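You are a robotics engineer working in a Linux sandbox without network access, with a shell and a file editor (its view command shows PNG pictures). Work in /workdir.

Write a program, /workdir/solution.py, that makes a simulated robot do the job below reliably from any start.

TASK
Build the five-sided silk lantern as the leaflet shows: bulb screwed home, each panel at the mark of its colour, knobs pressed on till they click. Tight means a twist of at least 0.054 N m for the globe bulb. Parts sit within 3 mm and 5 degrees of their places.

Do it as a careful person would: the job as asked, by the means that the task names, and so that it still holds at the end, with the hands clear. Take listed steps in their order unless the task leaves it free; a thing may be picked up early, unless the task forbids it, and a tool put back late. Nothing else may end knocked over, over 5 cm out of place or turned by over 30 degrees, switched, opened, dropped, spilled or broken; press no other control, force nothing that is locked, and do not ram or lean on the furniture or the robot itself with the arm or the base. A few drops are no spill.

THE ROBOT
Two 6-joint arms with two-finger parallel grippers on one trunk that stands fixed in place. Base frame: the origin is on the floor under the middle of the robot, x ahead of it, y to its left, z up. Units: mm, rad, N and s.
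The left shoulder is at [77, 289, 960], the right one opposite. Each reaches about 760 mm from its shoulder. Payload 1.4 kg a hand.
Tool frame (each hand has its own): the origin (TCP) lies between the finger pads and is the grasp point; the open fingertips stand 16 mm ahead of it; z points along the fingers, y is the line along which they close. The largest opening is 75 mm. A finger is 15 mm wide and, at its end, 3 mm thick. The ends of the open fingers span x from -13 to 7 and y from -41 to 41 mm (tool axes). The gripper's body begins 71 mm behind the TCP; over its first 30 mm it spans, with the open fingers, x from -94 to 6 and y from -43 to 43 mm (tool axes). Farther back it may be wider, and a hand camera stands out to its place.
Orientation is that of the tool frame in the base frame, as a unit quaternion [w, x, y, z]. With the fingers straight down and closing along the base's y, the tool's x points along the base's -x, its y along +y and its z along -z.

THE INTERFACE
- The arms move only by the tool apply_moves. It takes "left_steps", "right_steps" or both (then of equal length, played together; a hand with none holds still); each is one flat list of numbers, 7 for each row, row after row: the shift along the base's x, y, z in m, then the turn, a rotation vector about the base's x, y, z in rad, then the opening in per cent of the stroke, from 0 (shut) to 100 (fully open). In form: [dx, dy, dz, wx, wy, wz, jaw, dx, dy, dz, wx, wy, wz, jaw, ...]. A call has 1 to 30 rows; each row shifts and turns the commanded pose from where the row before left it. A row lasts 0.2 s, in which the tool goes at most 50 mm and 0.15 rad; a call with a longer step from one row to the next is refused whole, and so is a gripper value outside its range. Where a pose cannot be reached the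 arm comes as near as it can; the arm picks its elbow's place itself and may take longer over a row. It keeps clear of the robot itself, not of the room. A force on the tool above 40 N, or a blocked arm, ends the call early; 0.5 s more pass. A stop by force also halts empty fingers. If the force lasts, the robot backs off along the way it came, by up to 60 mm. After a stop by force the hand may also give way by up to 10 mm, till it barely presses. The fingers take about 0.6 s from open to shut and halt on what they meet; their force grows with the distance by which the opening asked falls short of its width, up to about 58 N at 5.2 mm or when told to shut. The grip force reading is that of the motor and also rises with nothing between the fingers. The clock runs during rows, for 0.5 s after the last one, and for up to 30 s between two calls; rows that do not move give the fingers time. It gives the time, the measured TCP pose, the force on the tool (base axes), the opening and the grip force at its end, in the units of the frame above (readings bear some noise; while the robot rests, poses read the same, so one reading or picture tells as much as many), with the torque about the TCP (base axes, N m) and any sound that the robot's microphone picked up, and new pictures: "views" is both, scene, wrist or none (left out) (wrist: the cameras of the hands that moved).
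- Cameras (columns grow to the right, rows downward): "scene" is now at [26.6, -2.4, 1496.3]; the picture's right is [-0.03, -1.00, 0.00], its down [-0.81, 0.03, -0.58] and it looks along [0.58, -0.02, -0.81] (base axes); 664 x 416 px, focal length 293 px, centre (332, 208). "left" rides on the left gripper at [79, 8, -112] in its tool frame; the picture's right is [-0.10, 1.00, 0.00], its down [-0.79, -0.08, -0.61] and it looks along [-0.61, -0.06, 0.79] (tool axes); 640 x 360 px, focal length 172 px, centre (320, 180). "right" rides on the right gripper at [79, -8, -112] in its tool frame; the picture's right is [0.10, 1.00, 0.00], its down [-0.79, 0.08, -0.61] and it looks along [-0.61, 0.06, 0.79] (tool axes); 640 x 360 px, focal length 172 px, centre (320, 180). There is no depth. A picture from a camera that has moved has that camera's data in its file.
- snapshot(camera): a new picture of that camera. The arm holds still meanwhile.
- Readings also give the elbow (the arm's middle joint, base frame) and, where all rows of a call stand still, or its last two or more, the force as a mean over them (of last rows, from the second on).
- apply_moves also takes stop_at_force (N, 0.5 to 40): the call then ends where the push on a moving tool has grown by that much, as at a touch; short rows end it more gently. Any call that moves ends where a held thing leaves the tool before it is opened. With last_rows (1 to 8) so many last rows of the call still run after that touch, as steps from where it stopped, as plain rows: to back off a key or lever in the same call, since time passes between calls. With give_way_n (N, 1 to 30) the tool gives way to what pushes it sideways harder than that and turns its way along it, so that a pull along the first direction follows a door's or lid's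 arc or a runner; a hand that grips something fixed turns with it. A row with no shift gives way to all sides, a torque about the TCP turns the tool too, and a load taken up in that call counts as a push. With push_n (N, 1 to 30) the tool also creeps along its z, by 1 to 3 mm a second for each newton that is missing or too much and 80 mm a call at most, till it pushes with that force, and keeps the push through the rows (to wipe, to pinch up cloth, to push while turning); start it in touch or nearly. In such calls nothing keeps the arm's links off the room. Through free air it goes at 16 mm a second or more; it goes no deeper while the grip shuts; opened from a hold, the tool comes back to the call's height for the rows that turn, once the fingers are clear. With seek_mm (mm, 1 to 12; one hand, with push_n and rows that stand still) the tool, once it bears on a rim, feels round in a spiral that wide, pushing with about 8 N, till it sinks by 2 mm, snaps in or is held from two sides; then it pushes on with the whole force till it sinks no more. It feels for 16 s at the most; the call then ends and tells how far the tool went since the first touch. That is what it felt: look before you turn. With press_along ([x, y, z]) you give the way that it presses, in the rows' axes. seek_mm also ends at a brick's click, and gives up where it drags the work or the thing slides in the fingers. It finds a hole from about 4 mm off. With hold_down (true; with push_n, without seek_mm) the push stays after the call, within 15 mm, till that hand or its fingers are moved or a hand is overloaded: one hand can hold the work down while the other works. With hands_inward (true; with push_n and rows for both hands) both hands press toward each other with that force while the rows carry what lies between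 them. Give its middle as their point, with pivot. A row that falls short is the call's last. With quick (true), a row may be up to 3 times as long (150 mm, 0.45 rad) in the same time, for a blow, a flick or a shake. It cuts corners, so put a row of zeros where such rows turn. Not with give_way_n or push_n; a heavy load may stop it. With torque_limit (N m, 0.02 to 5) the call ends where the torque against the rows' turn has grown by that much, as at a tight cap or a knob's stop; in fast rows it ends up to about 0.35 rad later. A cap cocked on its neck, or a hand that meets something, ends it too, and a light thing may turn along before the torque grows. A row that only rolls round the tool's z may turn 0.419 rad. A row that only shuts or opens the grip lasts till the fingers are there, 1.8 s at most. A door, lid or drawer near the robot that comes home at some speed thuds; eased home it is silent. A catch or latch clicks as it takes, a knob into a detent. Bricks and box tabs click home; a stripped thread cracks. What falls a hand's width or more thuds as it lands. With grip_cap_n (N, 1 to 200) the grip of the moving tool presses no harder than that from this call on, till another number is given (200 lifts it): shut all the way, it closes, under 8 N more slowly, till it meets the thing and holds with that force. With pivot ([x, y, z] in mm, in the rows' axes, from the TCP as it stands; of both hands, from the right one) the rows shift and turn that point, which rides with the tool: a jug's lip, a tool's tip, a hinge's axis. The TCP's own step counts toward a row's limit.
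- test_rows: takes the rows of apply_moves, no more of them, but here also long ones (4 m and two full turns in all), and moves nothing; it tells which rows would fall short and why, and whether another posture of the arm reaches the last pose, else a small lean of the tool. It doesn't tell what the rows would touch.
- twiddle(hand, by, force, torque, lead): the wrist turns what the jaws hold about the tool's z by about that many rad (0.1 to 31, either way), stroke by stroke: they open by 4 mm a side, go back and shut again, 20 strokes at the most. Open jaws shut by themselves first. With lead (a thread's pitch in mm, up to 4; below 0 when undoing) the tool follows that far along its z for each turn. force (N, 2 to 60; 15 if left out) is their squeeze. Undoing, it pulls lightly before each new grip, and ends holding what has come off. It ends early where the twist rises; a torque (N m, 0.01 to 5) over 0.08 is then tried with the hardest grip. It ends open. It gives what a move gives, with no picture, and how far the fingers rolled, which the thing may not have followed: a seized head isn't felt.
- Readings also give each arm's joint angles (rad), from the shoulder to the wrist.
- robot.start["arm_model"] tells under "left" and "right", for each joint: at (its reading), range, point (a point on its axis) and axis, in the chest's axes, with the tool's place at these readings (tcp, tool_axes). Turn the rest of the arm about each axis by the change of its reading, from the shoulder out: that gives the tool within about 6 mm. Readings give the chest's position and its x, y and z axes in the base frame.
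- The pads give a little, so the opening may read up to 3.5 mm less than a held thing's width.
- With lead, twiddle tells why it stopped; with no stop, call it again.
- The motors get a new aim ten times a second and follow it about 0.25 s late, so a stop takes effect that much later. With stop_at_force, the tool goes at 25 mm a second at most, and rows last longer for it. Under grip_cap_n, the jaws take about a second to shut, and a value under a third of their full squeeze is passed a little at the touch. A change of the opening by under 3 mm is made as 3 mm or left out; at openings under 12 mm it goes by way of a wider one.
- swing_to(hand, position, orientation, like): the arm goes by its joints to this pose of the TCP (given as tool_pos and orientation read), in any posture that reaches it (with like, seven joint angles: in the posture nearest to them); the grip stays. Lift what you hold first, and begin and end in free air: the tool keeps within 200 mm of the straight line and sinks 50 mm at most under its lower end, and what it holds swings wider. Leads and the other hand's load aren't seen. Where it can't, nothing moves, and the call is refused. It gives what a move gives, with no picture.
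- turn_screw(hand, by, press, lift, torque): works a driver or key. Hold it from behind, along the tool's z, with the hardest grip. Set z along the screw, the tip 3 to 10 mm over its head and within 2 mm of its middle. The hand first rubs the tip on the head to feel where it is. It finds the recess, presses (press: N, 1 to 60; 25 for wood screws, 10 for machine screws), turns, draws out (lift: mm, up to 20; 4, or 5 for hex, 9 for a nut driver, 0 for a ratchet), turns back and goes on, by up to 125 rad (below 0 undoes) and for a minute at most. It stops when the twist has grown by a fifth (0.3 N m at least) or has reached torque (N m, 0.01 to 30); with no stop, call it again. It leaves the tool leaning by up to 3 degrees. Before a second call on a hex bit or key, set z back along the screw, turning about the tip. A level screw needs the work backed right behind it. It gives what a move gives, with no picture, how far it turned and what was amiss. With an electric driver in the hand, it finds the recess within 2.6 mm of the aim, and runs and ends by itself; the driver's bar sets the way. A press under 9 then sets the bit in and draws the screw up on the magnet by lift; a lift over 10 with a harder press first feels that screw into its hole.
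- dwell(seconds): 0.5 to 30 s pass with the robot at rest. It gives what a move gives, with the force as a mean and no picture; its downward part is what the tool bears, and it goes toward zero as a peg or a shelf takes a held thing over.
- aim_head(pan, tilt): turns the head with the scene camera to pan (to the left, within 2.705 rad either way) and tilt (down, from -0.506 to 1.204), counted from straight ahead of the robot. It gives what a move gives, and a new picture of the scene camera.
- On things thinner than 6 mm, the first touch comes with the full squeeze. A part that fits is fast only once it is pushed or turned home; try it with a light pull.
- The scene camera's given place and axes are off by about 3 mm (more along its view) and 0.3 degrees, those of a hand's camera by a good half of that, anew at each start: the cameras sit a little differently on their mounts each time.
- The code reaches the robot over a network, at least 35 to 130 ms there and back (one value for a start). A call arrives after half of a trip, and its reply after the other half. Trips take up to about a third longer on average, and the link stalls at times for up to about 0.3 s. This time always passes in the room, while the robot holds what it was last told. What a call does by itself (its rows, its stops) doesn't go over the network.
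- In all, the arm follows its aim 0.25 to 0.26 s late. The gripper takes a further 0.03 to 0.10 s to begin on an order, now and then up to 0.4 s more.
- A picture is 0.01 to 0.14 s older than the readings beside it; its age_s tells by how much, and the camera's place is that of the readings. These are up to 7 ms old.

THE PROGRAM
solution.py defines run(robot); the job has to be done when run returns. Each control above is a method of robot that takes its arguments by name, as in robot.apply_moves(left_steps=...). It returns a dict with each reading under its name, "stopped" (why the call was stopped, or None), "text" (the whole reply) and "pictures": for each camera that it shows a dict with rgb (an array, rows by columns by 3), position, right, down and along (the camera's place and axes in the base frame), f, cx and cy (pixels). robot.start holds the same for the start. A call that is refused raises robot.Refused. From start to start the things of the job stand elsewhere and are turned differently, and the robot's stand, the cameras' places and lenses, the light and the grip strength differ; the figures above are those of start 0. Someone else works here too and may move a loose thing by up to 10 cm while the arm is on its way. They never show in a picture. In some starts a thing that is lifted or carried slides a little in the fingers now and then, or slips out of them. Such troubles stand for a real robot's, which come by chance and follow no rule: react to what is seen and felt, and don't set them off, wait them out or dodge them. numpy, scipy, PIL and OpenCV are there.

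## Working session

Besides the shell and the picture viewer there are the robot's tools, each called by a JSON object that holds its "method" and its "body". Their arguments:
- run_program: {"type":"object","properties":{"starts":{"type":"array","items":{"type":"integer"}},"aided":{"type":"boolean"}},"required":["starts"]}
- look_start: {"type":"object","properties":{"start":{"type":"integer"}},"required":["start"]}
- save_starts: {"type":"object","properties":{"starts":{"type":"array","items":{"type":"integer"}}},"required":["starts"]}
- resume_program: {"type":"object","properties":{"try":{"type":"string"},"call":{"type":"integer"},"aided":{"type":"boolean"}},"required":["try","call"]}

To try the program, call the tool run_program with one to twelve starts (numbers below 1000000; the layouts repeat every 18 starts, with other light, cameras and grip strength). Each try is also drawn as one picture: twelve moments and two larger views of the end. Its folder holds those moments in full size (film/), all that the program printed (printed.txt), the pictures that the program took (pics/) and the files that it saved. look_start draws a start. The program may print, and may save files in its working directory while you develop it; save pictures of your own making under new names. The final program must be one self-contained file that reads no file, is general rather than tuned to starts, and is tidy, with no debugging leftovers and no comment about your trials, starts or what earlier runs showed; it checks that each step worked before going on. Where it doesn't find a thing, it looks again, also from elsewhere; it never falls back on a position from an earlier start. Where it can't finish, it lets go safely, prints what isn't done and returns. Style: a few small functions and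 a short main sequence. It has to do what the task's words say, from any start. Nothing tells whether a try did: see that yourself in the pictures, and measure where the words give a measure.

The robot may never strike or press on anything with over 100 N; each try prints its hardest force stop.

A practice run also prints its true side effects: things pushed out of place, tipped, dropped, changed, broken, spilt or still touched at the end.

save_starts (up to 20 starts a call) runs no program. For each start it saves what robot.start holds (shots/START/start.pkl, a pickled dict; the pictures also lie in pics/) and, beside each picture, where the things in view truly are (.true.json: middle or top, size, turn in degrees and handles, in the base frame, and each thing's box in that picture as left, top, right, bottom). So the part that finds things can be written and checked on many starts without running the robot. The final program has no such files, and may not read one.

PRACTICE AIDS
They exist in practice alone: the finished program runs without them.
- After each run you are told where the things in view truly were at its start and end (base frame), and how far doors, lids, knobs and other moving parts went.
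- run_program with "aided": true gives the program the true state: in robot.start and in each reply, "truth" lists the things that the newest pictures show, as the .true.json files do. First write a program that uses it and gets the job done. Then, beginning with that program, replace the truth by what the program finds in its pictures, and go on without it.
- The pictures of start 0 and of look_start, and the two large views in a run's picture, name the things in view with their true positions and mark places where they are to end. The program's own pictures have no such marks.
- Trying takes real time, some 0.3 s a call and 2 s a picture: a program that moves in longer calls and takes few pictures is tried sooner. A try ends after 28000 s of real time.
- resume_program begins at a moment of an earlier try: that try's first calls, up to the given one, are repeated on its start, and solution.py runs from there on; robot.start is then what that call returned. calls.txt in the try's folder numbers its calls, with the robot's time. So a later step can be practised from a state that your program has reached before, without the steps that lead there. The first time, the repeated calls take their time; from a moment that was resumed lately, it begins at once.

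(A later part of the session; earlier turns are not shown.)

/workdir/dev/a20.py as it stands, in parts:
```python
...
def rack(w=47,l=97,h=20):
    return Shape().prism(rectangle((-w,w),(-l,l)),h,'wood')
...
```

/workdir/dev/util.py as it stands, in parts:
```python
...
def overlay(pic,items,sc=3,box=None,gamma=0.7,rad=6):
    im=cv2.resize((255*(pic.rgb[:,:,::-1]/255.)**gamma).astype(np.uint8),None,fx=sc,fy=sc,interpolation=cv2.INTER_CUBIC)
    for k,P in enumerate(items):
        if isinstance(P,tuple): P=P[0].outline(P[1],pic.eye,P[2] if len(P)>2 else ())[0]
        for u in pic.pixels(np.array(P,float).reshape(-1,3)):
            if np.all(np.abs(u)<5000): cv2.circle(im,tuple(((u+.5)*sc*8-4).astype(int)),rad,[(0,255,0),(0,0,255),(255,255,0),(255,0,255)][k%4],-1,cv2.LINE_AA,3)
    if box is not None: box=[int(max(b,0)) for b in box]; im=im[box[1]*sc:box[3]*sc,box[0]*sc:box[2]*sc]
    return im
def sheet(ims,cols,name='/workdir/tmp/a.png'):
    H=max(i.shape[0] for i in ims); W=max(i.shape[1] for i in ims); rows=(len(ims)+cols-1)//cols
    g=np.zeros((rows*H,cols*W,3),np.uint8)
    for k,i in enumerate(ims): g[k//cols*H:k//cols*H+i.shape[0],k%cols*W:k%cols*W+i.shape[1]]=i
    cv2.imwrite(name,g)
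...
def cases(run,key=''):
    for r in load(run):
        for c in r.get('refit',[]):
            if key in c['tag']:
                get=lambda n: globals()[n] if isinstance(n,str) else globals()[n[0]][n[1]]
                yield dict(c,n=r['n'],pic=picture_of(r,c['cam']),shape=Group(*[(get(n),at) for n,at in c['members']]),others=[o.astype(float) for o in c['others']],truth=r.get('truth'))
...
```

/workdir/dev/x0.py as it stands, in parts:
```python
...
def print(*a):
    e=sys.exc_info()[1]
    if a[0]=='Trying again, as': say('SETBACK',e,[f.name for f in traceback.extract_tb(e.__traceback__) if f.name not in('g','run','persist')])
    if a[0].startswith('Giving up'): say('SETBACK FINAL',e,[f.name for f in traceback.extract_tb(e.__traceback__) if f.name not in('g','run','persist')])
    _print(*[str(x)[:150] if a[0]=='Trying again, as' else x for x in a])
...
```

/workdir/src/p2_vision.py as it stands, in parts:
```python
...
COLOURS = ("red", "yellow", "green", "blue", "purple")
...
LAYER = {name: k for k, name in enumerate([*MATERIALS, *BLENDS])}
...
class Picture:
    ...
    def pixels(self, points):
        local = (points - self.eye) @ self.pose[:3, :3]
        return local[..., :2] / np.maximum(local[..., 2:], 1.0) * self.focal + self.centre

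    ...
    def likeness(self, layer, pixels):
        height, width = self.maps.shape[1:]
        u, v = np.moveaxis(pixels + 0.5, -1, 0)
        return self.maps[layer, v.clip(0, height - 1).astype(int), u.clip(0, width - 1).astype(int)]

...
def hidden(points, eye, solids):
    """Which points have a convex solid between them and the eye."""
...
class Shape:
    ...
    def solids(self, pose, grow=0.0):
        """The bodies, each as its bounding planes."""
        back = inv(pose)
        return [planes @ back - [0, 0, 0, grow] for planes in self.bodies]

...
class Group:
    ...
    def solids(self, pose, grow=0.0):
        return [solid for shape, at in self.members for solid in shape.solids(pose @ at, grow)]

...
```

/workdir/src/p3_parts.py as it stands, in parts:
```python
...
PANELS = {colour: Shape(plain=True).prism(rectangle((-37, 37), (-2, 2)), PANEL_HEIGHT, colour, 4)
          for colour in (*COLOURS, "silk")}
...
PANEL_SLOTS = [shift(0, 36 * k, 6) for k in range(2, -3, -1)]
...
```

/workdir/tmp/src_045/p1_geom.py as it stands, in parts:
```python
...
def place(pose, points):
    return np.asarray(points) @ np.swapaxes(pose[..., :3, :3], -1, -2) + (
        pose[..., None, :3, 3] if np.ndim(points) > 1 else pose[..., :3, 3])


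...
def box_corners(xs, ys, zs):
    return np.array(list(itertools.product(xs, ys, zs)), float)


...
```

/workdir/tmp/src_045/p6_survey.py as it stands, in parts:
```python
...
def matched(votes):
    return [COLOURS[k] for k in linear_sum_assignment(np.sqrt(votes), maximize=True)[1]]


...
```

```bash
cd /workdir; cat src/p9_job.py; cat dev/x0.py dev/e20.py dev/mk.sh
```

```text
# ---------------------------------------------------------------- the steps of the leaflet

# The wrist's reading (N m) of a tight bulb: twice what is asked, as friction shows in it too.
TIGHT = 0.11


def get_bearings(room):
    """Let each hand look at the base, which shows how far off its readings are, and read the colours of the marks."""
    votes, patch = 0, box_corners(range(-12, 13, 4), (-14, -12, -10), [0])
    for arm in room.arms:
        view(room, arm, place(room.base.pose, DECK * UP), 130)
        arm.calibrate()
        sight(room, arm, room.base)
        votes += colour_votes(arm.look(), [place(room.base.pose @ side(k), patch) for k in range(5)])
    room.marks = matched(votes)


def read_colours(room):
    """Tell the panels apart by their upper edges."""
    rack, arm = room.panels[0].on, room.right
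    yaw = round(math.degrees(heading(rack.pose[:3, 0])))
    view(room, arm, place(rack.pose, (0, 0, 110)), 70, yaw + np.array([-50, -40, -30, 30, 40, 50]))
    sight(room, arm, rack)
    for panel in room.panels:
        room.see(arm, panel)
    patch = box_corners(range(-32, 33, 4), [0], (100, 104, 108))
    votes = colour_votes(arm.look(), [place(panel.pose, patch) for panel in room.panels])
    for panel, colour in zip(room.panels, matched(votes)):
        panel.name, panel.shape = colour + " panel", PANELS[colour]


def arrived(base, goal):
    return np.abs(twist_to(base.pose, goal) / [6, 6, 99, 1, 1, rad(2.5)]).max() < 1


def drag_base(room, goal):
    """Slide the base by its socket; the hand has to lead it, as it lags behind."""
    base, lead = room.base, goal
    _, arm, grasp, _, _ = best_move(room, base, base.pose, goal)
    close_in(room, arm, base, grasp)
    arm.grip(0, grip_cap_n=BASES.squeeze)
    for _ in range(4):
        hold, arm.way_out = inv(arm.pose) @ base.pose, lead @ grasp @ shift(z=-STAND_OFF)
        arm.glide(lead @ grasp, 8, push=-5.0)
        base.pose = set_down(arm.pose @ hold)
        room.see(arm, base, DRAGGED)
        if arrived(base, goal):
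            break
        lead = nudged(lead, twist_to(base.pose, goal).clip(*np.outer((-1, 1), [13, 13, 0, 0, 0, 0.35])))
    arm.bear(0.0)
    let_go(arm, BASES)
    sight(room, arm, base, DRAGGED)
    base.pose = set_down(base.pose)
    sight(room, arm, base, LOOSE)


def make_room(room, pose):
    """Move aside the knobs that could hardly be picked up once the lantern stands in this pose."""
    then = imagine(room, [], [Thing("lantern", LANTERN, pose)])
    for knob in [knob for knob in room.knobs if in_hand(room, knob)] + crowded(room, pose):
        ways = [(best_move(room, knob, knob.pose, stop), best_move(then, knob, stop, stop)) for stop in stops(then, knob)]
        move, later = min(ways, key=lambda way: way[0].cost + way[1].cost)
        if move.cost + later.cost < np.inf:
            leave(room, knob, move)


def place_base(room):
    """Bring the base to where both arms can work on it."""
    goal = work_place(room)
    make_room(room, goal)
    for _ in range(3):
        if not arrived(room.base, goal):
            drag_base(room, goal)
    make_room(room, room.base.pose)


def set_bulb(room):
    def steady(arm):
        nestle(arm)
        take_aim(room, arm, room.base, most_turn=25)
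        pose = inv(room.base.pose) @ room.bulb.pose
        if math.hypot(*place(pose, GLOBE_HEIGHT * UP)[:2]) > 6 or pose[2, 2] < math.cos(rad(15)):
            raise Setback("the bulb would topple")

    build_in(room, room.bulb, room.base, [shift(z=BULB_CAUGHT)], steady)


def on_globe(room, arm, lean, angles):
    """Tool poses that hold the globe of the bulb in its socket, turned by these angles from straight ahead of the arm."""
    globe = place(room.base.pose, (BULB_CAUGHT - 2 + GLOBE_HEIGHT) * UP)
    return hand_poses(globe, math.degrees(heading(globe - shoulder(arm.side))) + np.array(angles), [lean])


def screwing_plan(room):
    """The arm, the least lean and the widest sweep with which the bulb can be turned."""
    for lean, sweep, arm in itertools.product((0, 10, 20, 30), (80, 48), (room.right, room.left)):
        tools = on_globe(room, arm, lean, (0, 0, -sweep, sweep))
        tools[0] = tools[0] @ shift(z=-STAND_OFF)
        if leeway(arm.posture(tools)).min() > 0.08:
            return arm, lean, sweep
    raise Setback("the bulb is out of reach")


def screw_bulb(room):
    """Turn the bulb stroke by stroke, with a grip so light that it slips before the thread could strip."""
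    (arm, lean, sweep), twists = screwing_plan(room), []
    room.go(arm, on_globe(room, arm, lean, [0])[0] @ shift(z=-STAND_OFF), BULBS.opening)
    sight(room, arm, room.base)
    sight(room, arm, room.bulb)
    arm.way_out = arm.pose
    arm.glide(on_globe(room, arm, lean, [0])[0], 8)
    while len(twists) < 90:
        back = on_globe(room, arm, lean, range(-sweep if twists else 0, sweep + 1, 16))
        arm.follow(arm.posture(back))
        arm.settle(back[-1], 1.0)
        arm.grip(0, grip_cap_n=8 if len(twists) < 60 else 12)
        for angle in range(sweep, -sweep, -16):
            arm.follow(arm.posture(on_globe(room, arm, lean, (angle - 5, angle - 11, angle - 16))), rest=2)
            twists.append(arm.twist)
            if sum(twists[-3:]) > 3 * TIGHT:
                let_go(arm, BULBS)
                room.bulb.pose = room.base.pose @ shift(z=BULB_HOME)
                return sight(room, arm, room.bulb)
        arm.grip(BULBS.opening)
    raise Setback("the bulb does not get tight")


def set_post(room):
    """Set the next post of the rack into the farthest empty hole."""
    holes = vacant(room, room.base, [corner(k) for k in range(5)])
    farthest = max(holes, key=lambda at: np.linalg.norm((room.base.pose @ at)[:3, 3] - shoulder(-1)))
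    build_in(room, next(post for post in room.posts if not post.seated), room.base, [farthest])


def set_panel(room):
    """Set the panel that is under way, else the most awkward one, while there are still free sides to leave it in."""
    def urgency(panel):
        cost = best_move(room, panel, panel.pose, room.base.pose @ mark(room, panel)).cost
        return in_hand(room, panel) or panel.on is room.base, max(cost, DETOUR)

    panel = max((panel for panel in room.panels if not panel.seated), key=urgency)
    build_in(room, panel, room.base, [mark(room, panel)])


def set_ring(room):
    """Set the ring over the pins; from then on they stand where it holds them."""
    build_in(room, room.ring, room.base, [shift(z=DECK + POST_HEIGHT)])
    for post in room.posts:
        post.on = room.ring


def set_knob(room):
    """Press a knob on the pin that suits it best: first those with room round them, and those that only one arm reaches."""
    def urgency(knob):
        return (in_hand(room, knob), knob not in missing(room),
                min(table_gaps(room, knob.pose[None, :3, 3], [knob])[0], 22), np.linalg.norm(knob.pose[:3, 3] - shoulder(-1)))

    loose = [knob for knob in room.knobs if not knob.seated]
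    if loose:
        pins = vacant(room, room.ring, [shift(*point) for point in polygon(5, HOLE_RADIUS, RING_HEIGHT)])
        build_in(room, max(loose, key=urgency), room.ring, pins, press)


# ---------------------------------------------------------------- setbacks, and the main sequence

TRIES = 8


def back_off(room):
    """Take the hands out of what they were at. What has slipped out has most likely fallen back; what has clicked stays."""
    for arm in room.arms:
        arm.anchor()
        part = arm.held
        if part and (arm.clicked or not arm.grips):
            part.whereabouts, part.seated = part.origin, arm.clicked
            let_go(arm, part.kind)
        elif arm.way_out is not None:
            arm.grip(arm.jaw if part else max(arm.jaw, arm.opening + 12))
            arm.withdraw()


def find_again(room, thing):
    """A part that was not at its place may lie anywhere on the table; else what it stands on may have been moved."""
    if thing.kind and not (thing.racked or thing.seated or thing is room.base):
        room.blanks += [thing.pose] * (thing.kind is KNOBS)
        thing.whereabouts = thing.unfound
    before, root = room.base.pose, thing.root
    believe(room, root, spot(room, root, head_picture(room)), WARY if root in missing(room) else 1.0)
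    if room.base.pose is not before:
        arm = room.left if room.right.held else room.right
        view(room, arm, place(room.base.pose, 100 * UP), 150)
        sight(room, arm, room.base, LOOSE)


def persist(room, step):
    """Do a step; after a setback, back off, find anew what was astray and try again."""
    astray = None
    for attempt in range(TRIES):
        room.whim = 0.2 * attempt
        try:
            if attempt:
                back_off(room)
            if astray:
                find_again(room, astray)
            return step(room)
        except (Setback, ValueError) as trouble:
            if attempt == TRIES - 1:
                raise Setback(str(trouble))
            print("Trying again, as", trouble)
            astray = getattr(trouble, "astray", None)


def stand_down(room):
    """Set down what the hands still hold, and take them clear."""
    back_off(room)
    for arm in room.arms:
        if arm.held:
            part, arm.planned_hold = arm.held, arm.hold
            put(room, arm, None, part.origin[0], part.kind.lift)
            let_go(arm, part.kind)
        room.park(arm)


JOB = {"finding the parts": [survey, get_bearings, read_colours],
       "placing the base": [place_base],
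       "screwing in the bulb": [set_bulb, screw_bulb],
       "setting the posts": [set_post] * 5,
       "setting the panels": [set_panel] * 5,
       "setting the ring": [set_ring],
       "pressing on the knobs": [set_knob] * 5}


def run(robot):
    room, to_do = Room(robot), list(JOB)
    try:
        for task, steps in JOB.items():
            for step in steps:
                persist(room, step)
            to_do.remove(task)
        print("The lantern is built.")
    except Setback as setback:
        print("Giving up, as %s. Not done: %s." % (setback, ", ".join(to_do)))
    with contextlib.suppress(Setback):
        persist(room, stand_down)
# ---- experiment helpers
import sys,pickle,io,base64,zlib,time,traceback
np.set_printoptions(precision=1,suppress=True,linewidth=200)
LOG=[]; CUR={}
DEG=np.array([1,1,1,57.3,57.3,57.3])
def fmt(v): return '['+' '.join('%.1f'%x for x in v)+']'
TXT=[]
def say(*a,loud=False):
    TXT.append(' '.join(map(str,(CUR['robot'].n,*a))))
    if loud: print(TXT[-1][:200] if 'Traceback' not in TXT[-1] else TXT[-1])
class Rec:
    """robot wrapper that logs"""
    def __init__(s,robot): s._r=robot; s.start=robot.start; s.Refused=robot.Refused; s.n=0; s.truth=robot.start.get('truth'); LOG.append(dict(robot.start,call='start',n=0)); CUR['robot']=s
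    def __getattr__(s,k):
        f=getattr(s._r,k)
        def g(**kw):
            r=f(**kw); s.n+=1
            if r.get('truth'): s.truth=r['truth']
            e=dict(r,call=k,n=s.n,kw={a:b for a,b in kw.items() if 'steps' not in a})
            e['pictures']={c:dict(p,rgb=cv2.imencode('.png',np.asarray(p['rgb'],np.uint8))[1]) for c,p in r['pictures'].items()}
            LOG.append(e)
            extra=[l for l in r['text'].split('\n') if l and not l.startswith(('time','left_','right_','chest','head','left joints','right joints','stops so far'))]
            if r.get('stopped') or (extra and k not in('snapshot','aim_head')): say('  [%s]'%k,r.get('stopped') or '',*extra,loud=True)
            return r
        return g
def things(T,name): return [t for t in T or [] if name in t['name']]
def truth_base(t): return upright(t['centre'],rad(t['yaw']+90))@shift(-10.13,0,-30)
def save(): pickle.dump(LOG,open('log.pkl','wb')); open('say.txt','w').write('\n'.join(TXT)+'\n')
def guard(f):
    def run(robot):
        try: f(Rec(robot))
        except Setback as e: say('SETBACK',e,[f.name for f in traceback.extract_tb(e.__traceback__) if f.name not in('g','run')],loud=True)
        except Exception: say(traceback.format_exc()[-1000:],loud=True)
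        finally: save()
    return run
_locate=locate; _fi=Fit.__init__
def _fi2(s,*a,**k): _fi(s,*a,**k); CUR.setdefault('fits',[]).append(s); del CUR['fits'][:-8]
Fit.__init__=_fi2
def locate(pic,oth,shape,expected,cov,*a,**k):
    f=_locate(pic,oth,shape,expected,cov,*a,**k); CUR['fit']=(f,[(pic,oth)],shape,expected); CUR['cov']=cov; return f
_pi=Picture.__init__
def _pi2(s,data):
    _pi(s,data); s.entry=next((r for r in reversed(LOG) if r['pictures']),None)
Picture.__init__=_pi2
def _logfit(tag,own=None):
    f,views,shape,E=CUR['fit']; names={id(v):k for k,v in _named().items()}
    for pic,oth in views:
        e=pic.entry
        e.setdefault('fits',[]).append((tag,pic.pixels(shape.outline(f.pose,pic.eye,oth)[0]),pic.pixels(shape.outline(E,pic.eye,oth)[0]))); e['cam']=pic.pose.copy()
        e.setdefault('refit',[]).append(dict(tag=tag,members=[(names.get(id(m)),at) for m,at in getattr(shape,'members',[(shape,np.eye(4))])],E=E,cov=CUR['cov'],others=[o.astype(np.float32) for o in oth],cam=pic.pose.copy(),pose=f.pose,share=f.share,count=f.count,mates=[p.entry['n'] for p,_ in views]))
    d=twist_to(E,f.pose) if own is None else twist_to(inv(own)@E,inv(own)@f.pose)
    say('   ',tag,'%d/%.2f'%(f.count,f.share),fmt(d*DEG),'' if f.good else 'BAD')
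_see,_held=Room.see,Room.see_held
def see(s,arm,thing,*a,**k):
    r=_see(s,arm,thing,*a,**k); _logfit(arm.name[0]+' see '+thing.name); return r
def see_held(s,arm,looker,*a,**k):
    CUR['fits']=[]; r=_held(s,arm,looker,*a,**k)
    if r: CUR['fit']=(min(CUR['fits'],key=lambda f:np.abs(f.pose-arm.pose@arm.hold).sum()),*CUR['fit'][1:])
    _logfit(looker.name[0]+' held '+arm.held.name,arm.pose); return r
Room.see,Room.see_held=see,see_held
def wrap(name,before=None,after=None,owner=None):
    f=getattr(owner,name) if owner else globals()[name]
    def g(*a,**k):
        if before: before(*a,**k)
        r=f(*a,**k)
        if after: after(r,*a,**k)
        return r
    setattr(owner,name,g) if owner else globals().__setitem__(name,g)
lean=lambda P: round(math.degrees(math.acos(np.clip(-P[2,2],-1,1))))
wrap('take',lambda room,part,m: say('HOLDING' if m.arm.held else 'TAKE',part.name,m.arm.name,'cost %.1f'%m.cost,'lean',lean(m.start@m.grasp),lean(m.end@m.grasp),fmt(m.start[:3,3])),lambda r,room,part,m: say('  gripped',m.arm.opening,fmt(twist_to(inv(m.grasp),m.arm.hold)*DEG),'F',fmt(m.arm.force)))
def relp(arm,seat,tag):
    t=twist_to(np.eye(4),inv(seat)@arm.pose@arm.hold)*DEG; say('  ',tag,fmt(t),'F',fmt(seat[:3,:3].T@arm.force),'o',arm.opening); return t[2]
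wrap('enter',lambda room,arm,host,at,*a: CUR.__setitem__('seat',lambda: host.pose@at))
def _rel(tag): return lambda r,arm,*a,**k: relp(arm,CUR['seat'](),tag) if arm.held and CUR.get('seat') is not None else None
wrap('glide',None,_rel('glide'),Arm); wrap('stir',None,_rel('STIR'),Arm); wrap('bear',None,_rel('bear'),Arm); wrap('dip',None,_rel('dip'),Arm); wrap('settle',None,_rel('settle'),Arm)
wrap('let_go',lambda *a,**k: CUR.__setitem__('seat',None))
_follow=Arm.follow
def follow(s,postures,push=0.0,**k):
    q0,a0=s.q,s.aim
    try: _follow(s,postures,push,**k)
    finally: LOG[-1]['follow']=dict(arm=s.name,q0=q0,aim0=a0,goal=np.array(postures),aim=s.aim,q=s.q,push=push,force=s.force,held=s.held and s.held.name)
Arm.follow=follow
def _named():
    out={k:v for k,v in globals().items() if isinstance(v,(Shape,Kind))}
    for k,v in list(globals().items()):
        if isinstance(v,dict) and k.isupper() and k!='CUR': out.update({(k,c):s for c,s in v.items() if isinstance(s,Shape)})
    return out
def checkpoint(room,tag):
    names={id(v):k for k,v in _named().items()}; names[id(room.robot)]='robot'
    if LOG[-1]['call']=='snapshot': room.left.read(room.robot.dwell(seconds=0.5))
    class P(pickle.Pickler):
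        def persistent_id(s,o):
            if isinstance(o,type) and o.__name__ in globals() and globals()[o.__name__] is o and o.__module__==Room.__module__: return ('class',o.__name__)
            if isinstance(o,dict) and 'pictures' in o: return 'reply'
            if isinstance(o,Picture): return 'none'
            return names.get(id(o))
    buf=io.BytesIO(); P(buf).dump(room); LOG[-1].setdefault('ck',{})[tag]=(room.robot.n,base64.b85encode(zlib.compress(buf.getvalue()))); say('CHECKPOINT',tag)
def restore(robot):
    named=_named(); named.update(robot=robot,reply=robot.start,none=None)
    class U(pickle.Unpickler):
        def persistent_load(s,k): return globals()[k[1]] if k[0]=='class' else named[k]
    robot.n=STATE[0]; LOG[0]['n']=robot.n
    return U(io.BytesIO(zlib.decompress(base64.b85decode(STATE[1])))).load()
def report(room,key):
    T=room.robot.truth; b=things(T,'base')
    if not b: return
    B=truth_base(b[0])
    say('   truth',*['%s %s y%d t%s;'%(t['name'].split()[0 if 'panel' in t['name'] else -1],fmt(place(inv(B),np.array(t['centre']))),wrapped(t['yaw']-b[0]['yaw']-90,360),t.get('tilt')) for t in things(T,key) if np.linalg.norm(np.array(t['centre'][:2])-B[:2,3])<110])

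_print=print
def print(*a):
    e=sys.exc_info()[1]
    if a[0]=='Trying again, as': say('SETBACK',e,[f.name for f in traceback.extract_tb(e.__traceback__) if f.name not in('g','run','persist')])
    if a[0].startswith('Giving up'): say('SETBACK FINAL',e,[f.name for f in traceback.extract_tb(e.__traceback__) if f.name not in('g','run','persist')])
    _print(*[str(x)[:150] if a[0]=='Trying again, as' else x for x in a])
_travel=Room.travel
def travel(s,arm,pose,jaw=None):
    try: _travel(s,arm,pose,jaw)
    except Setback as e:
        if 'no way' in str(e): g=arm.posture(pose); say('NOWAY',fmt(arm.q*57.3),fmt(g*57.3),'leeway %.2f'%leeway(g),fmt(s.clearance(arm,np.array([arm.q,g]),arm.opening,place(arm.hold,arm.held.shape.filling()) if arm.held else ())))
        raise
Room.travel=travel
wrap('look_on',None,lambda r,room,arm: say('  witness at',fmt(place(inv(arm.held.pose)@arm.other.pose,arm.other.mount[:3,3])),'lean',lean(arm.other.pose)))
wrap('calibrate',None,lambda r,arm: say('  calibrate',arm.name,CUR['fit'][0].count,'%.2f'%CUR['fit'][0].share,fmt(twist_to(np.eye(4),inv(arm.pose)@CUR['fit'][0].pose)*DEG)),Arm)
wrap('feel_table',lambda arm: CUR.__setitem__('z',arm.offsets[8]),lambda r,arm: say('  table felt dz %.1f'%(arm.offsets[8]-CUR['z']),'F',fmt(arm.force)))
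wrap('spot',None,lambda r,room,thing,pic: say('  spot',thing.name,fmt(r.pose[:3,3]),'%.2f'%r.clarity))
def _after(r,room,f):
    if f.__name__.startswith(('set','screw','place')): report(room,f.__name__.split('_')[1])
    checkpoint(room,'s%d'%CUR.setdefault('k',0)); CUR['k']+=1
    if f is place_base: say('  slid off by',fmt(twist_to(CUR['goal'],room.base.pose)*DEG),fmt(panel_costs(room,room.base.pose)))
    if f in (get_bearings,read_colours): say(room.marks,[p.name for p in room.panels])
    if f is stand_down: say('ALL DONE' if all(k.seated for k in room.knobs) else 'STOOD DOWN')
wrap('screwing_plan',None,lambda r,room: say('  screw',r[0].name,*r[1:]))
wrap('work_place',None,lambda r,room: (CUR.__setitem__('goal',r),say('  work place',fmt(r[:3,3]),fmt(twist_to(room.base.pose,r)*DEG),fmt(panel_costs(room,r)))))
wrap('size_up',lambda room,b: CUR.__setitem__('b',b.pose),lambda r,room,b: say('  size_up',fmt(twist_to(CUR['b'],b.pose)*DEG)))
wrap('take_aim',None,lambda r,room,arm,*a,**k: relp(arm,CUR['seat'](),'aimed') if CUR.get('seat') else None)
wrap('persist',None,_after)
run=guard(run)
#!/bin/bash
# mk.sh eN [run tag]
cd /workdir; cat src/p*.py dev/x0.py dev/$1.py > solution.py
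if [ -n "$2" ]; then python - "$2" "$3" >> solution.py <<'PY'
import sys,pickle,glob
n,_,st=sys.argv[1].partition(':')
for r in pickle.load(open(glob.glob(f'/workdir/runs/{int(n):03d}_start{st or "*"}/log.pkl')[0],'rb')):
    if sys.argv[2] in r.get('ck',{}): s=r['ck'][sys.argv[2]]
print('STATE=',repr(s)); print('resume at call',s[0],file=sys.stderr)
PY
fi
python -c "import ast;ast.parse(open('solution.py').read())"
```

```bash
cd /workdir/dev; cat util.py ov.py ed.py smoke.py; head -40 ../runs/048_start1/say.txt
```

```text
import sys,glob,pickle,os,json,time
_src=''.join(open(f).read() for f in sorted(glob.glob('/workdir/src/p*.py')))
exec(compile(_src,'src','exec'))
np.set_printoptions(precision=2,suppress=True,linewidth=180)
def overlay(pic,items,sc=3,box=None,gamma=0.7,rad=6):
    im=cv2.resize((255*(pic.rgb[:,:,::-1]/255.)**gamma).astype(np.uint8),None,fx=sc,fy=sc,interpolation=cv2.INTER_CUBIC)
    for k,P in enumerate(items):
        if isinstance(P,tuple): P=P[0].outline(P[1],pic.eye,P[2] if len(P)>2 else ())[0]
        for u in pic.pixels(np.array(P,float).reshape(-1,3)):
            if np.all(np.abs(u)<5000): cv2.circle(im,tuple(((u+.5)*sc*8-4).astype(int)),rad,[(0,255,0),(0,0,255),(255,255,0),(255,0,255)][k%4],-1,cv2.LINE_AA,3)
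    if box is not None: box=[int(max(b,0)) for b in box]; im=im[box[1]*sc:box[3]*sc,box[0]*sc:box[2]*sc]
    return im
def sheet(ims,cols,name='/workdir/tmp/a.png'):
    H=max(i.shape[0] for i in ims); W=max(i.shape[1] for i in ims); rows=(len(ims)+cols-1)//cols
    g=np.zeros((rows*H,cols*W,3),np.uint8)
    for k,i in enumerate(ims): g[k//cols*H:k//cols*H+i.shape[0],k%cols*W:k%cols*W+i.shape[1]]=i
    cv2.imwrite(name,g)
def load(n):
    n,_,s=str(n).partition(':'); return pickle.load(open(glob.glob(f'/workdir/runs/{int(n):03d}_start{s or "*"}/log.pkl')[0],'rb'))
def truth_base(t): return upright(t['centre'],rad(t['yaw']+90))@shift(-10.13,0,-30)
def shots(n):
    out=[]
    last={}
    for r in load(n):
        last.update({k:v for k,v in r.items() if k.endswith('opening')})
        if 'cam' in r:
            p=Picture(r['pictures'][r['arm']]); p.pose=r['cam']; p.r=r; p.tool=r['tool']; p.occ=gripper_shape(last[r['arm']+'_opening']).solids(r['tool'],1.0); out.append(p)
    return out
def fitparams(fn,par,views,free,reaches=(3,2,1.5,1.5,1.2,1.2),sig=(3,3,3,2,2,2),verbose=True):
    """views: list of [pic, pose, others]; poses are refitted (weak prior); par dict; free names"""
    n=len(free); exp=[v[1].copy() for v in views]
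    for reach in reaches:
        H=np.eye(n)*1e-2; g=np.zeros(n); keepers=[]; tot=0; ok=0; ss=0
        S=fn(**par); Sd=[fn(**{**par,k:par[k]+1e-3}) for k in free]
        for v,e in zip(views,exp):
            pic,P,oth=v; pts,tan,lay=S.outline(P,pic.eye,oth); px,nr=pic.outward(pts,tan); keep=pic.contains(px)
            D=[]
            for s in Sd:
                p2=s.outline(P,pic.eye,oth)[0]
                if len(p2)!=len(pts):
                    from scipy.spatial import cKDTree; p2=p2[cKDTree(p2).query(pts)[1]]
                D.append((((pic.pixels(p2)-px)*nr).sum(1)/1e-3).clip(-20,20))
            D=np.array(D).T[keep]
            f=Fit.__new__(Fit); f.pose=P; A,gap,ql=f.measure(pic,oth,S,reach); A=A[:,:6]
            w=(ql>0.08)/(1+(gap/(0.4*reach))**2)**2/0.25
            pr=np.linalg.inv(spread(sig)); Hpp=A.T*w@A+pr; bp=A.T@(w*gap)+pr@twist_to(P,e); Hpd=A.T*w@D
            Hi=np.linalg.inv(Hpp); H+=D.T*w@D-Hpd.T@Hi@Hpd; g+=D.T@(w*gap)-Hpd.T@Hi@bp; keepers.append((Hi,bp,Hpd))
            good=(ql>0.08)&(np.abs(gap)<0.6); tot+=len(gap); ok+=good.sum(); ss+=(gap[good]**2).sum()
        d=np.linalg.solve(H,g)
        for k,x in zip(free,d): par[k]+=x
        for v,(Hi,bp,Hpd) in zip(views,keepers): v[1]=nudged(v[1],Hi@(bp-Hpd@d))
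    if verbose: print({k:(round(float(par[k]),2),round(float(s),2)) for k,s in zip(free,np.sqrt(np.diag(np.linalg.inv(H))))},ok,tot,round((ss/max(ok,1))**.5,2))
    return par
def probe(pic,pts):
    px=pic.pixels(np.array(pts,float)).round().astype(int); return np.array(tones(cv2.blur(pic.rgb,(3,3))[px[:,1],px[:,0]])).T

def picture_of(r,cam=None):
    d=dict(list(r['pictures'].values())[0]); d['rgb']=cv2.imdecode(d['rgb'],1); p=Picture(d)
    if cam is not None: p.pose=cam
    return p
def cases(run,key=''):
    for r in load(run):
        for c in r.get('refit',[]):
            if key in c['tag']:
                get=lambda n: globals()[n] if isinstance(n,str) else globals()[n[0]][n[1]]
                yield dict(c,n=r['n'],pic=picture_of(r,c['cam']),shape=Group(*[(get(n),at) for n,at in c['members']]),others=[o.astype(float) for o in c['others']],truth=r.get('truth'))
if os.path.exists('/workdir/tmp/a.png'): os.remove('/workdir/tmp/a.png')
def ck_room(run,tag):
    import io,zlib,base64
    L=load(run); st=[r['ck'][tag] for r in L if tag in r.get('ck',{})][-1]
    named={k:v for k,v in globals().items() if isinstance(v,(Shape,Kind))}; named.update({('PANELS',c):s for c,s in PANELS.items()}); named.update(robot=None,reply=None,none=None)
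    class U(pickle.Unpickler):
        def persistent_load(s,k): return globals()[k[1]] if k[0]=='class' else named[k]
    return U(io.BytesIO(zlib.decompress(base64.b85decode(st[1])))).load()
from util import *
# ov.py run[:start] cols scale box|- call[n|e]...   n: no overlay, e: expected too
Lg=load(sys.argv[1]); box=None if sys.argv[4]=='-' else [int(x) for x in sys.argv[4].split(',')]; sc=int(sys.argv[3]); ims=[]
for c in sys.argv[5:]:
    r=[r for r in Lg if r.get('n',0)<=int(c.rstrip('ne')) and r['pictures']][-1]; rgb=cv2.imdecode(list(r['pictures'].values())[0]['rgb'],1)
    im=cv2.resize((255*(rgb[:,:,::-1]/255.)**.75).astype(np.uint8),None,fx=sc,fy=sc,interpolation=cv2.INTER_CUBIC)
    for k,(n,px,ex) in enumerate(r.get('fits',[]) if 'n' not in c else []):
        for P,col in ([(ex,(255,255,255))] if 'e' in c else [])+[(px,[(0,255,0),(0,0,255),(255,255,0),(255,0,255)][k%4])]:
            for u in P:
                if np.all(np.abs(u)<5000): cv2.circle(im,tuple(((u+.5)*sc*8-4).astype(int)),6,col,-1,cv2.LINE_AA,3)
    if box: im=im[box[1]*sc:box[3]*sc,box[0]*sc:box[2]*sc].copy()
    cv2.putText(im,str(r['n']),(5,15),0,.5,(0,255,255)); ims.append(im)
sheet(ims,int(sys.argv[2]))
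def sub(f,a,b):
    import glob
    f=glob.glob('/workdir/src/%s*'%f)[0] if '/' not in f else f
    s=open(f).read(); assert s.count(a)==1,(f,a,s.count(a)); open(f,'w').write(s.replace(a,b))
# replays the replies of an old run (same start) through solution.py until they run out of step
import pickle,sys,cv2,os,runpy
L=pickle.load(open('/workdir/runs/040_start2/log.pkl','rb'))
for r in L:
    for p in r['pictures'].values():
        if p['rgb'].ndim<3: p['rgb']=cv2.imdecode(p['rgb'],1)
class Done(BaseException): pass
class R:
    Refused=KeyError; start=L[0]; k=0
    def __getattr__(s,name):
        def f(**kw):
            for j in range(R.k+1,len(L)):
                if L[j]['call']==name:
                    R.k=j
                    if j>int(sys.argv[1]): raise Done
                    return L[j]
        return f
os.chdir('/workdir/tmp'); g=runpy.run_path('/workdir/solution.py')
try: g['run'](R())
except Done: print('smoke ok',R.k)
5   spot base [386.1 -119.4 740.2] 0.66
5   spot ring [374.8 133.8 740.1] 0.88
5   spot panel rack [312.9 -393.8 740.3] 0.19
5   spot post rack [440.2 -376.5 740.3] 0.35
5   spot bulb [361.6 323.9 745.5] 0.46
5   spot holder [357.3 279.7 740.0] 0.30
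5   spot knob [282.8 275.8 740.0] 0.82
5   spot knob [185.4 -127.5 740.2] 0.84
5   spot knob [226.6 203.0 740.0] 0.73
5   spot knob [233.1 55.7 740.1] 0.72
5   spot knob [238.8 147.0 740.0] 0.67
5 CHECKPOINT s0
7   calibrate left 97 0.93 [0.5 0.5 -0.7 0.0 0.0 -0.0]
7     l see base 383/0.94 [9.7 -15.3 10.1 -1.9 -4.5 -1.0] 
10   calibrate right 100 0.96 [-1.6 0.3 0.1 -0.0 -0.0 0.0]
10     r see base 312/0.92 [-5.1 -10.0 -2.2 -2.0 2.5 -3.6] 
11 CHECKPOINT s1
11 ['green', 'purple', 'blue', 'red', 'yellow'] ['panel', 'panel', 'panel', 'panel', 'panel']
13     r see panel rack 254/0.71 [1.5 8.6 -4.0 0.4 0.9 0.2] 
13     r see panel 23/0.80 [7.0 -5.6 0.1 11.9 2.6 -0.1] 
13     r see panel 12/0.24 [-2.9 -0.0 -0.0 -8.8 -2.0 -0.3] BAD
13     r see panel 17/0.26 [-3.2 0.0 -0.2 -2.0 -0.6 0.5] BAD
13     r see panel 54/0.82 [-5.6 5.9 -0.5 2.2 0.2 -0.2] 
13     r see panel 53/0.79 [1.7 0.3 -0.0 -3.8 -0.7 2.1] 
14 CHECKPOINT s2
14 ['green', 'purple', 'blue', 'red', 'yellow'] ['blue panel', 'yellow panel', 'green panel', 'red panel', 'purple panel']
14   work place [352.0 -116.0 740.0] [-34.9 3.7 -0.3 0.0 0.0 -6.8] [1.1 0.4 0.7 0.3 0.3]
14 TAKE knob right cost 0.5 lean 20 20 [185.4 -127.5 740.2]
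16     r see knob 27/0.96 [-0.1 1.9 -0.3 0.0 -0.0 0.0] 
19     r see knob 25/0.94 [0.2 0.9 -0.3 0.0 -0.0 -0.0] 
26   table felt dz -4.1 F [0.3 -0.2 -0.5]
27     r see knob 24/0.87 [0.0 0.0 -0.7 -0.0 0.1 0.0] 
30   gripped 17.6 [-0.3 0.0 -1.5 0.0 -0.3 0.0] F [0.8 0.1 2.3]
32     r held knob 18/0.83 [0.3 -0.0 0.0 0.0 0.0 0.0] 
34     r held knob 13/0.58 [0.4 0.5 0.0 -0.0 0.0 -0.0] 
45     r see base 273/0.91 [0.3 2.8 1.2 0.3 -0.5 1.2] 
51     r see base 271/0.93 [0.4 -0.2 -0.2 0.0 -0.0 -0.1] 
55     r see base 256/0.93 [-1.6 0.5 0.6 0.1 0.4 -4.7] 
57     r see base 258/0.93 [-0.4 -0.4 0.3 0.0 0.4 -0.9] 
59     r see base 259/0.94 [-0.1 -0.5 0.3 -0.1 0.4 -0.2] 
```

```bash
cd /workdir/dev; ls ../runs | tail -60 | tr '\n' ' '
```

```text
037_start2 037_start3 037_start6 038_start10 038_start2 038_start3 038_start6 039_start10 039_start2 039_start3 039_start6 040_start0 040_start10 040_start2 040_start6 040_start7 040_start9 041_start1 041_start11 041_start12 041_start4 041_start5 041_start8 042_start1 042_start11 042_start12 042_start4 042_start5 042_start8 043_start17 044_start0 044_start1 044_start10 044_start12 044_start13 044_start14 044_start15 044_start17 044_start2 044_start4 044_start5 044_start7 045_start0 045_start1 045_start13 045_start14 045_start15 045_start16 045_start17 045_start4 046_start1 047_start1 048_start1 048_start13 048_start17 048_start20 048_start26 048_start29 048_start30 048_start4 
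```

```bash
cd /workdir/dev; cat > a95.py <<'E'
from util import *
# colour reading pictures: collect
ims=[]
for run in sys.argv[1:]:
    for c in cases(run,'r see panel rack'):
        pic=c['pic']; rack=c['pose']
        items=[place(rack@s,box_corners(range(-30,31,6),[0],range(40,105,8))) for s in PANEL_SLOTS]
        ims.append(overlay(pic,items,1,rad=5)); break
sheet(ims,2)
E
python a95.py 48:1 48:4 48:13 48:17 48:20 48:26
```

```text
(no output)
```

View /workdir/tmp/a.png

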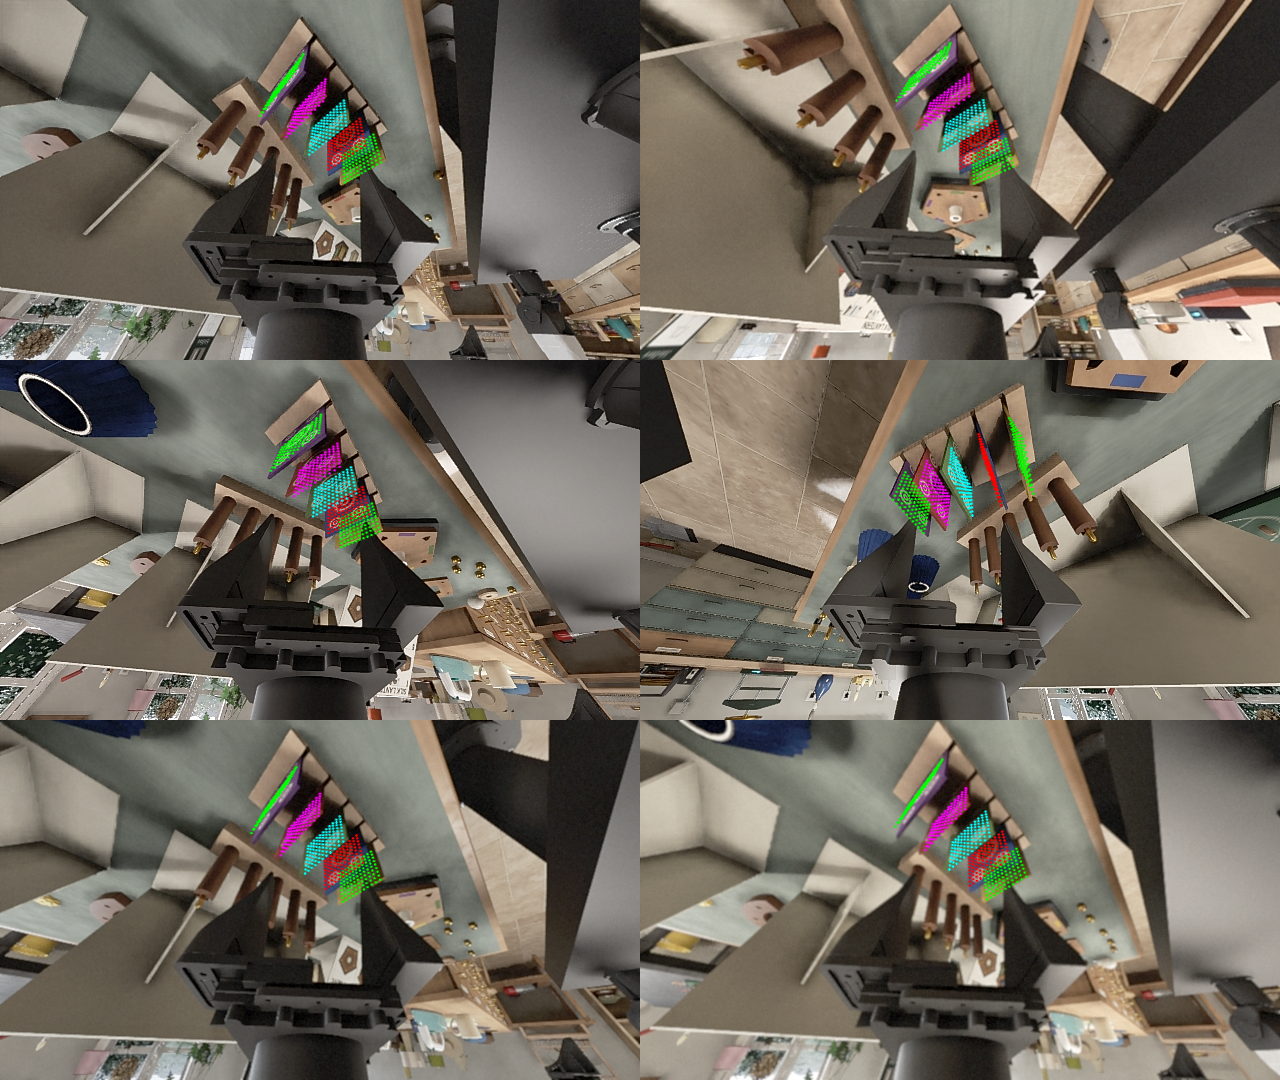

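```bash
cd /workdir/dev; cat > a96.py <<'E'
from util import *
want=['yellow','blue','green','red','purple']
patch=box_corners(range(-30,31,6),[0],range(30,105,6))
for d in sorted(glob.glob('/workdir/runs/04[0-8]_start*')):
    run='%d:%s'%(int(d.split('/')[-1][:3]),d.split('start')[1])
    try: c=next(cases(run,'r see panel rack'))
    except Exception as e: continue
    pic=c['pic']; rack=c['pose']; votes=[]; seen=[]
    for k,s in enumerate(PANEL_SLOTS):
        pts=place(rack@s,patch); oth=sum([PANELS['silk'].solids(rack@t,1.5) for j,t in enumerate(PANEL_SLOTS) if j!=k],c['others'])
        ok=~hidden(pts,pic.eye,oth); px=pic.pixels(pts[ok]); seen.append(int(ok.sum()))
        votes.append([pic.likeness(LAYER[col],px).sum()/max(ok.sum(),10) for col in COLOURS])
    votes=np.array(votes); m=matched(votes)
    sc=sorted([(np.sqrt(votes)[range(5),p].sum(),p) for p in itertools.permutations(range(5))])[::-1]
    print(run,m==want,'margin %.2f'%(sc[0][0]-sc[1][0]),seen,np.array([votes[k,COLOURS.index(w)] for k,w in enumerate(want)]))
E
python a96.py
```

```text
40:0 False margin 0.00 [143, 0, 0, 0, 0] [0.25 0.   0.   0.   0.  ]
40:10 False margin 0.00 [0, 0, 0, 0, 0] [0. 0. 0. 0. 0.]
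40:2 False margin 0.00 [0, 0, 0, 0, 0] [0. 0. 0. 0. 0.]
40:6 False margin 0.00 [0, 0, 0, 0, 0] [0. 0. 0. 0. 0.]
40:7 False margin 0.00 [0, 0, 0, 0, 72] [0.   0.   0.   0.   0.14]
40:9 False margin 0.00 [0, 0, 0, 0, 0] [0. 0. 0. 0. 0.]
42:11 False margin 0.00 [0, 0, 0, 0, 0] [0. 0. 0. 0. 0.]
42:12 False margin 0.00 [0, 0, 0, 0, 0] [0. 0. 0. 0. 0.]
42:5 False margin 0.00 [0, 0, 0, 8, 93] [0.   0.   0.   0.18 0.22]
42:8 True margin 0.54 [46, 98, 143, 143, 143] [0.37 0.48 0.23 0.57 0.  ]
45:0 False margin 0.00 [0, 0, 0, 0, 0] [0. 0. 0. 0. 0.]
45:1 False margin 0.00 [0, 0, 0, 8, 93] [0.   0.   0.   0.29 0.22]
45:13 True margin 0.98 [7, 22, 43, 78, 143] [0.33 0.67 0.34 0.54 0.29]
45:14 False margin 0.00 [0, 0, 0, 0, 0] [0. 0. 0. 0. 0.]
45:15 False margin 0.00 [0, 0, 0, 0, 0] [0. 0. 0. 0. 0.]
45:16 False margin 0.00 [0, 0, 0, 0, 0] [0. 0. 0. 0. 0.]
45:17 False margin 0.00 [0, 0, 0, 0, 0] [0. 0. 0. 0. 0.]
45:4 False margin 0.00 [0, 0, 0, 0, 22] [0.   0.   0.   0.   0.09]
48:1 False margin 0.00 [0, 0, 0, 11, 142] [0.   0.   0.   0.29 0.2 ]
48:13 True margin 0.94 [6, 27, 43, 73, 143] [0.27 0.73 0.34 0.57 0.29]
48:17 False margin 0.00 [0, 0, 0, 0, 0] [0. 0. 0. 0. 0.]
48:20 False margin 0.00 [0, 0, 0, 0, 0] [0. 0. 0. 0. 0.]
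48:26 True margin 0.11 [6, 4, 2, 3, 20] [0.   0.23 0.01 0.27 0.1 ]
48:29 False margin 0.00 [0, 0, 0, 0, 0] [0. 0. 0. 0. 0.]
48:30 False margin 0.00 [0, 0, 0, 0, 0] [0. 0. 0. 0. 0.]
48:4 False margin 0.00 [0, 0, 0, 0, 22] [0.   0.   0.   0.   0.11]
```

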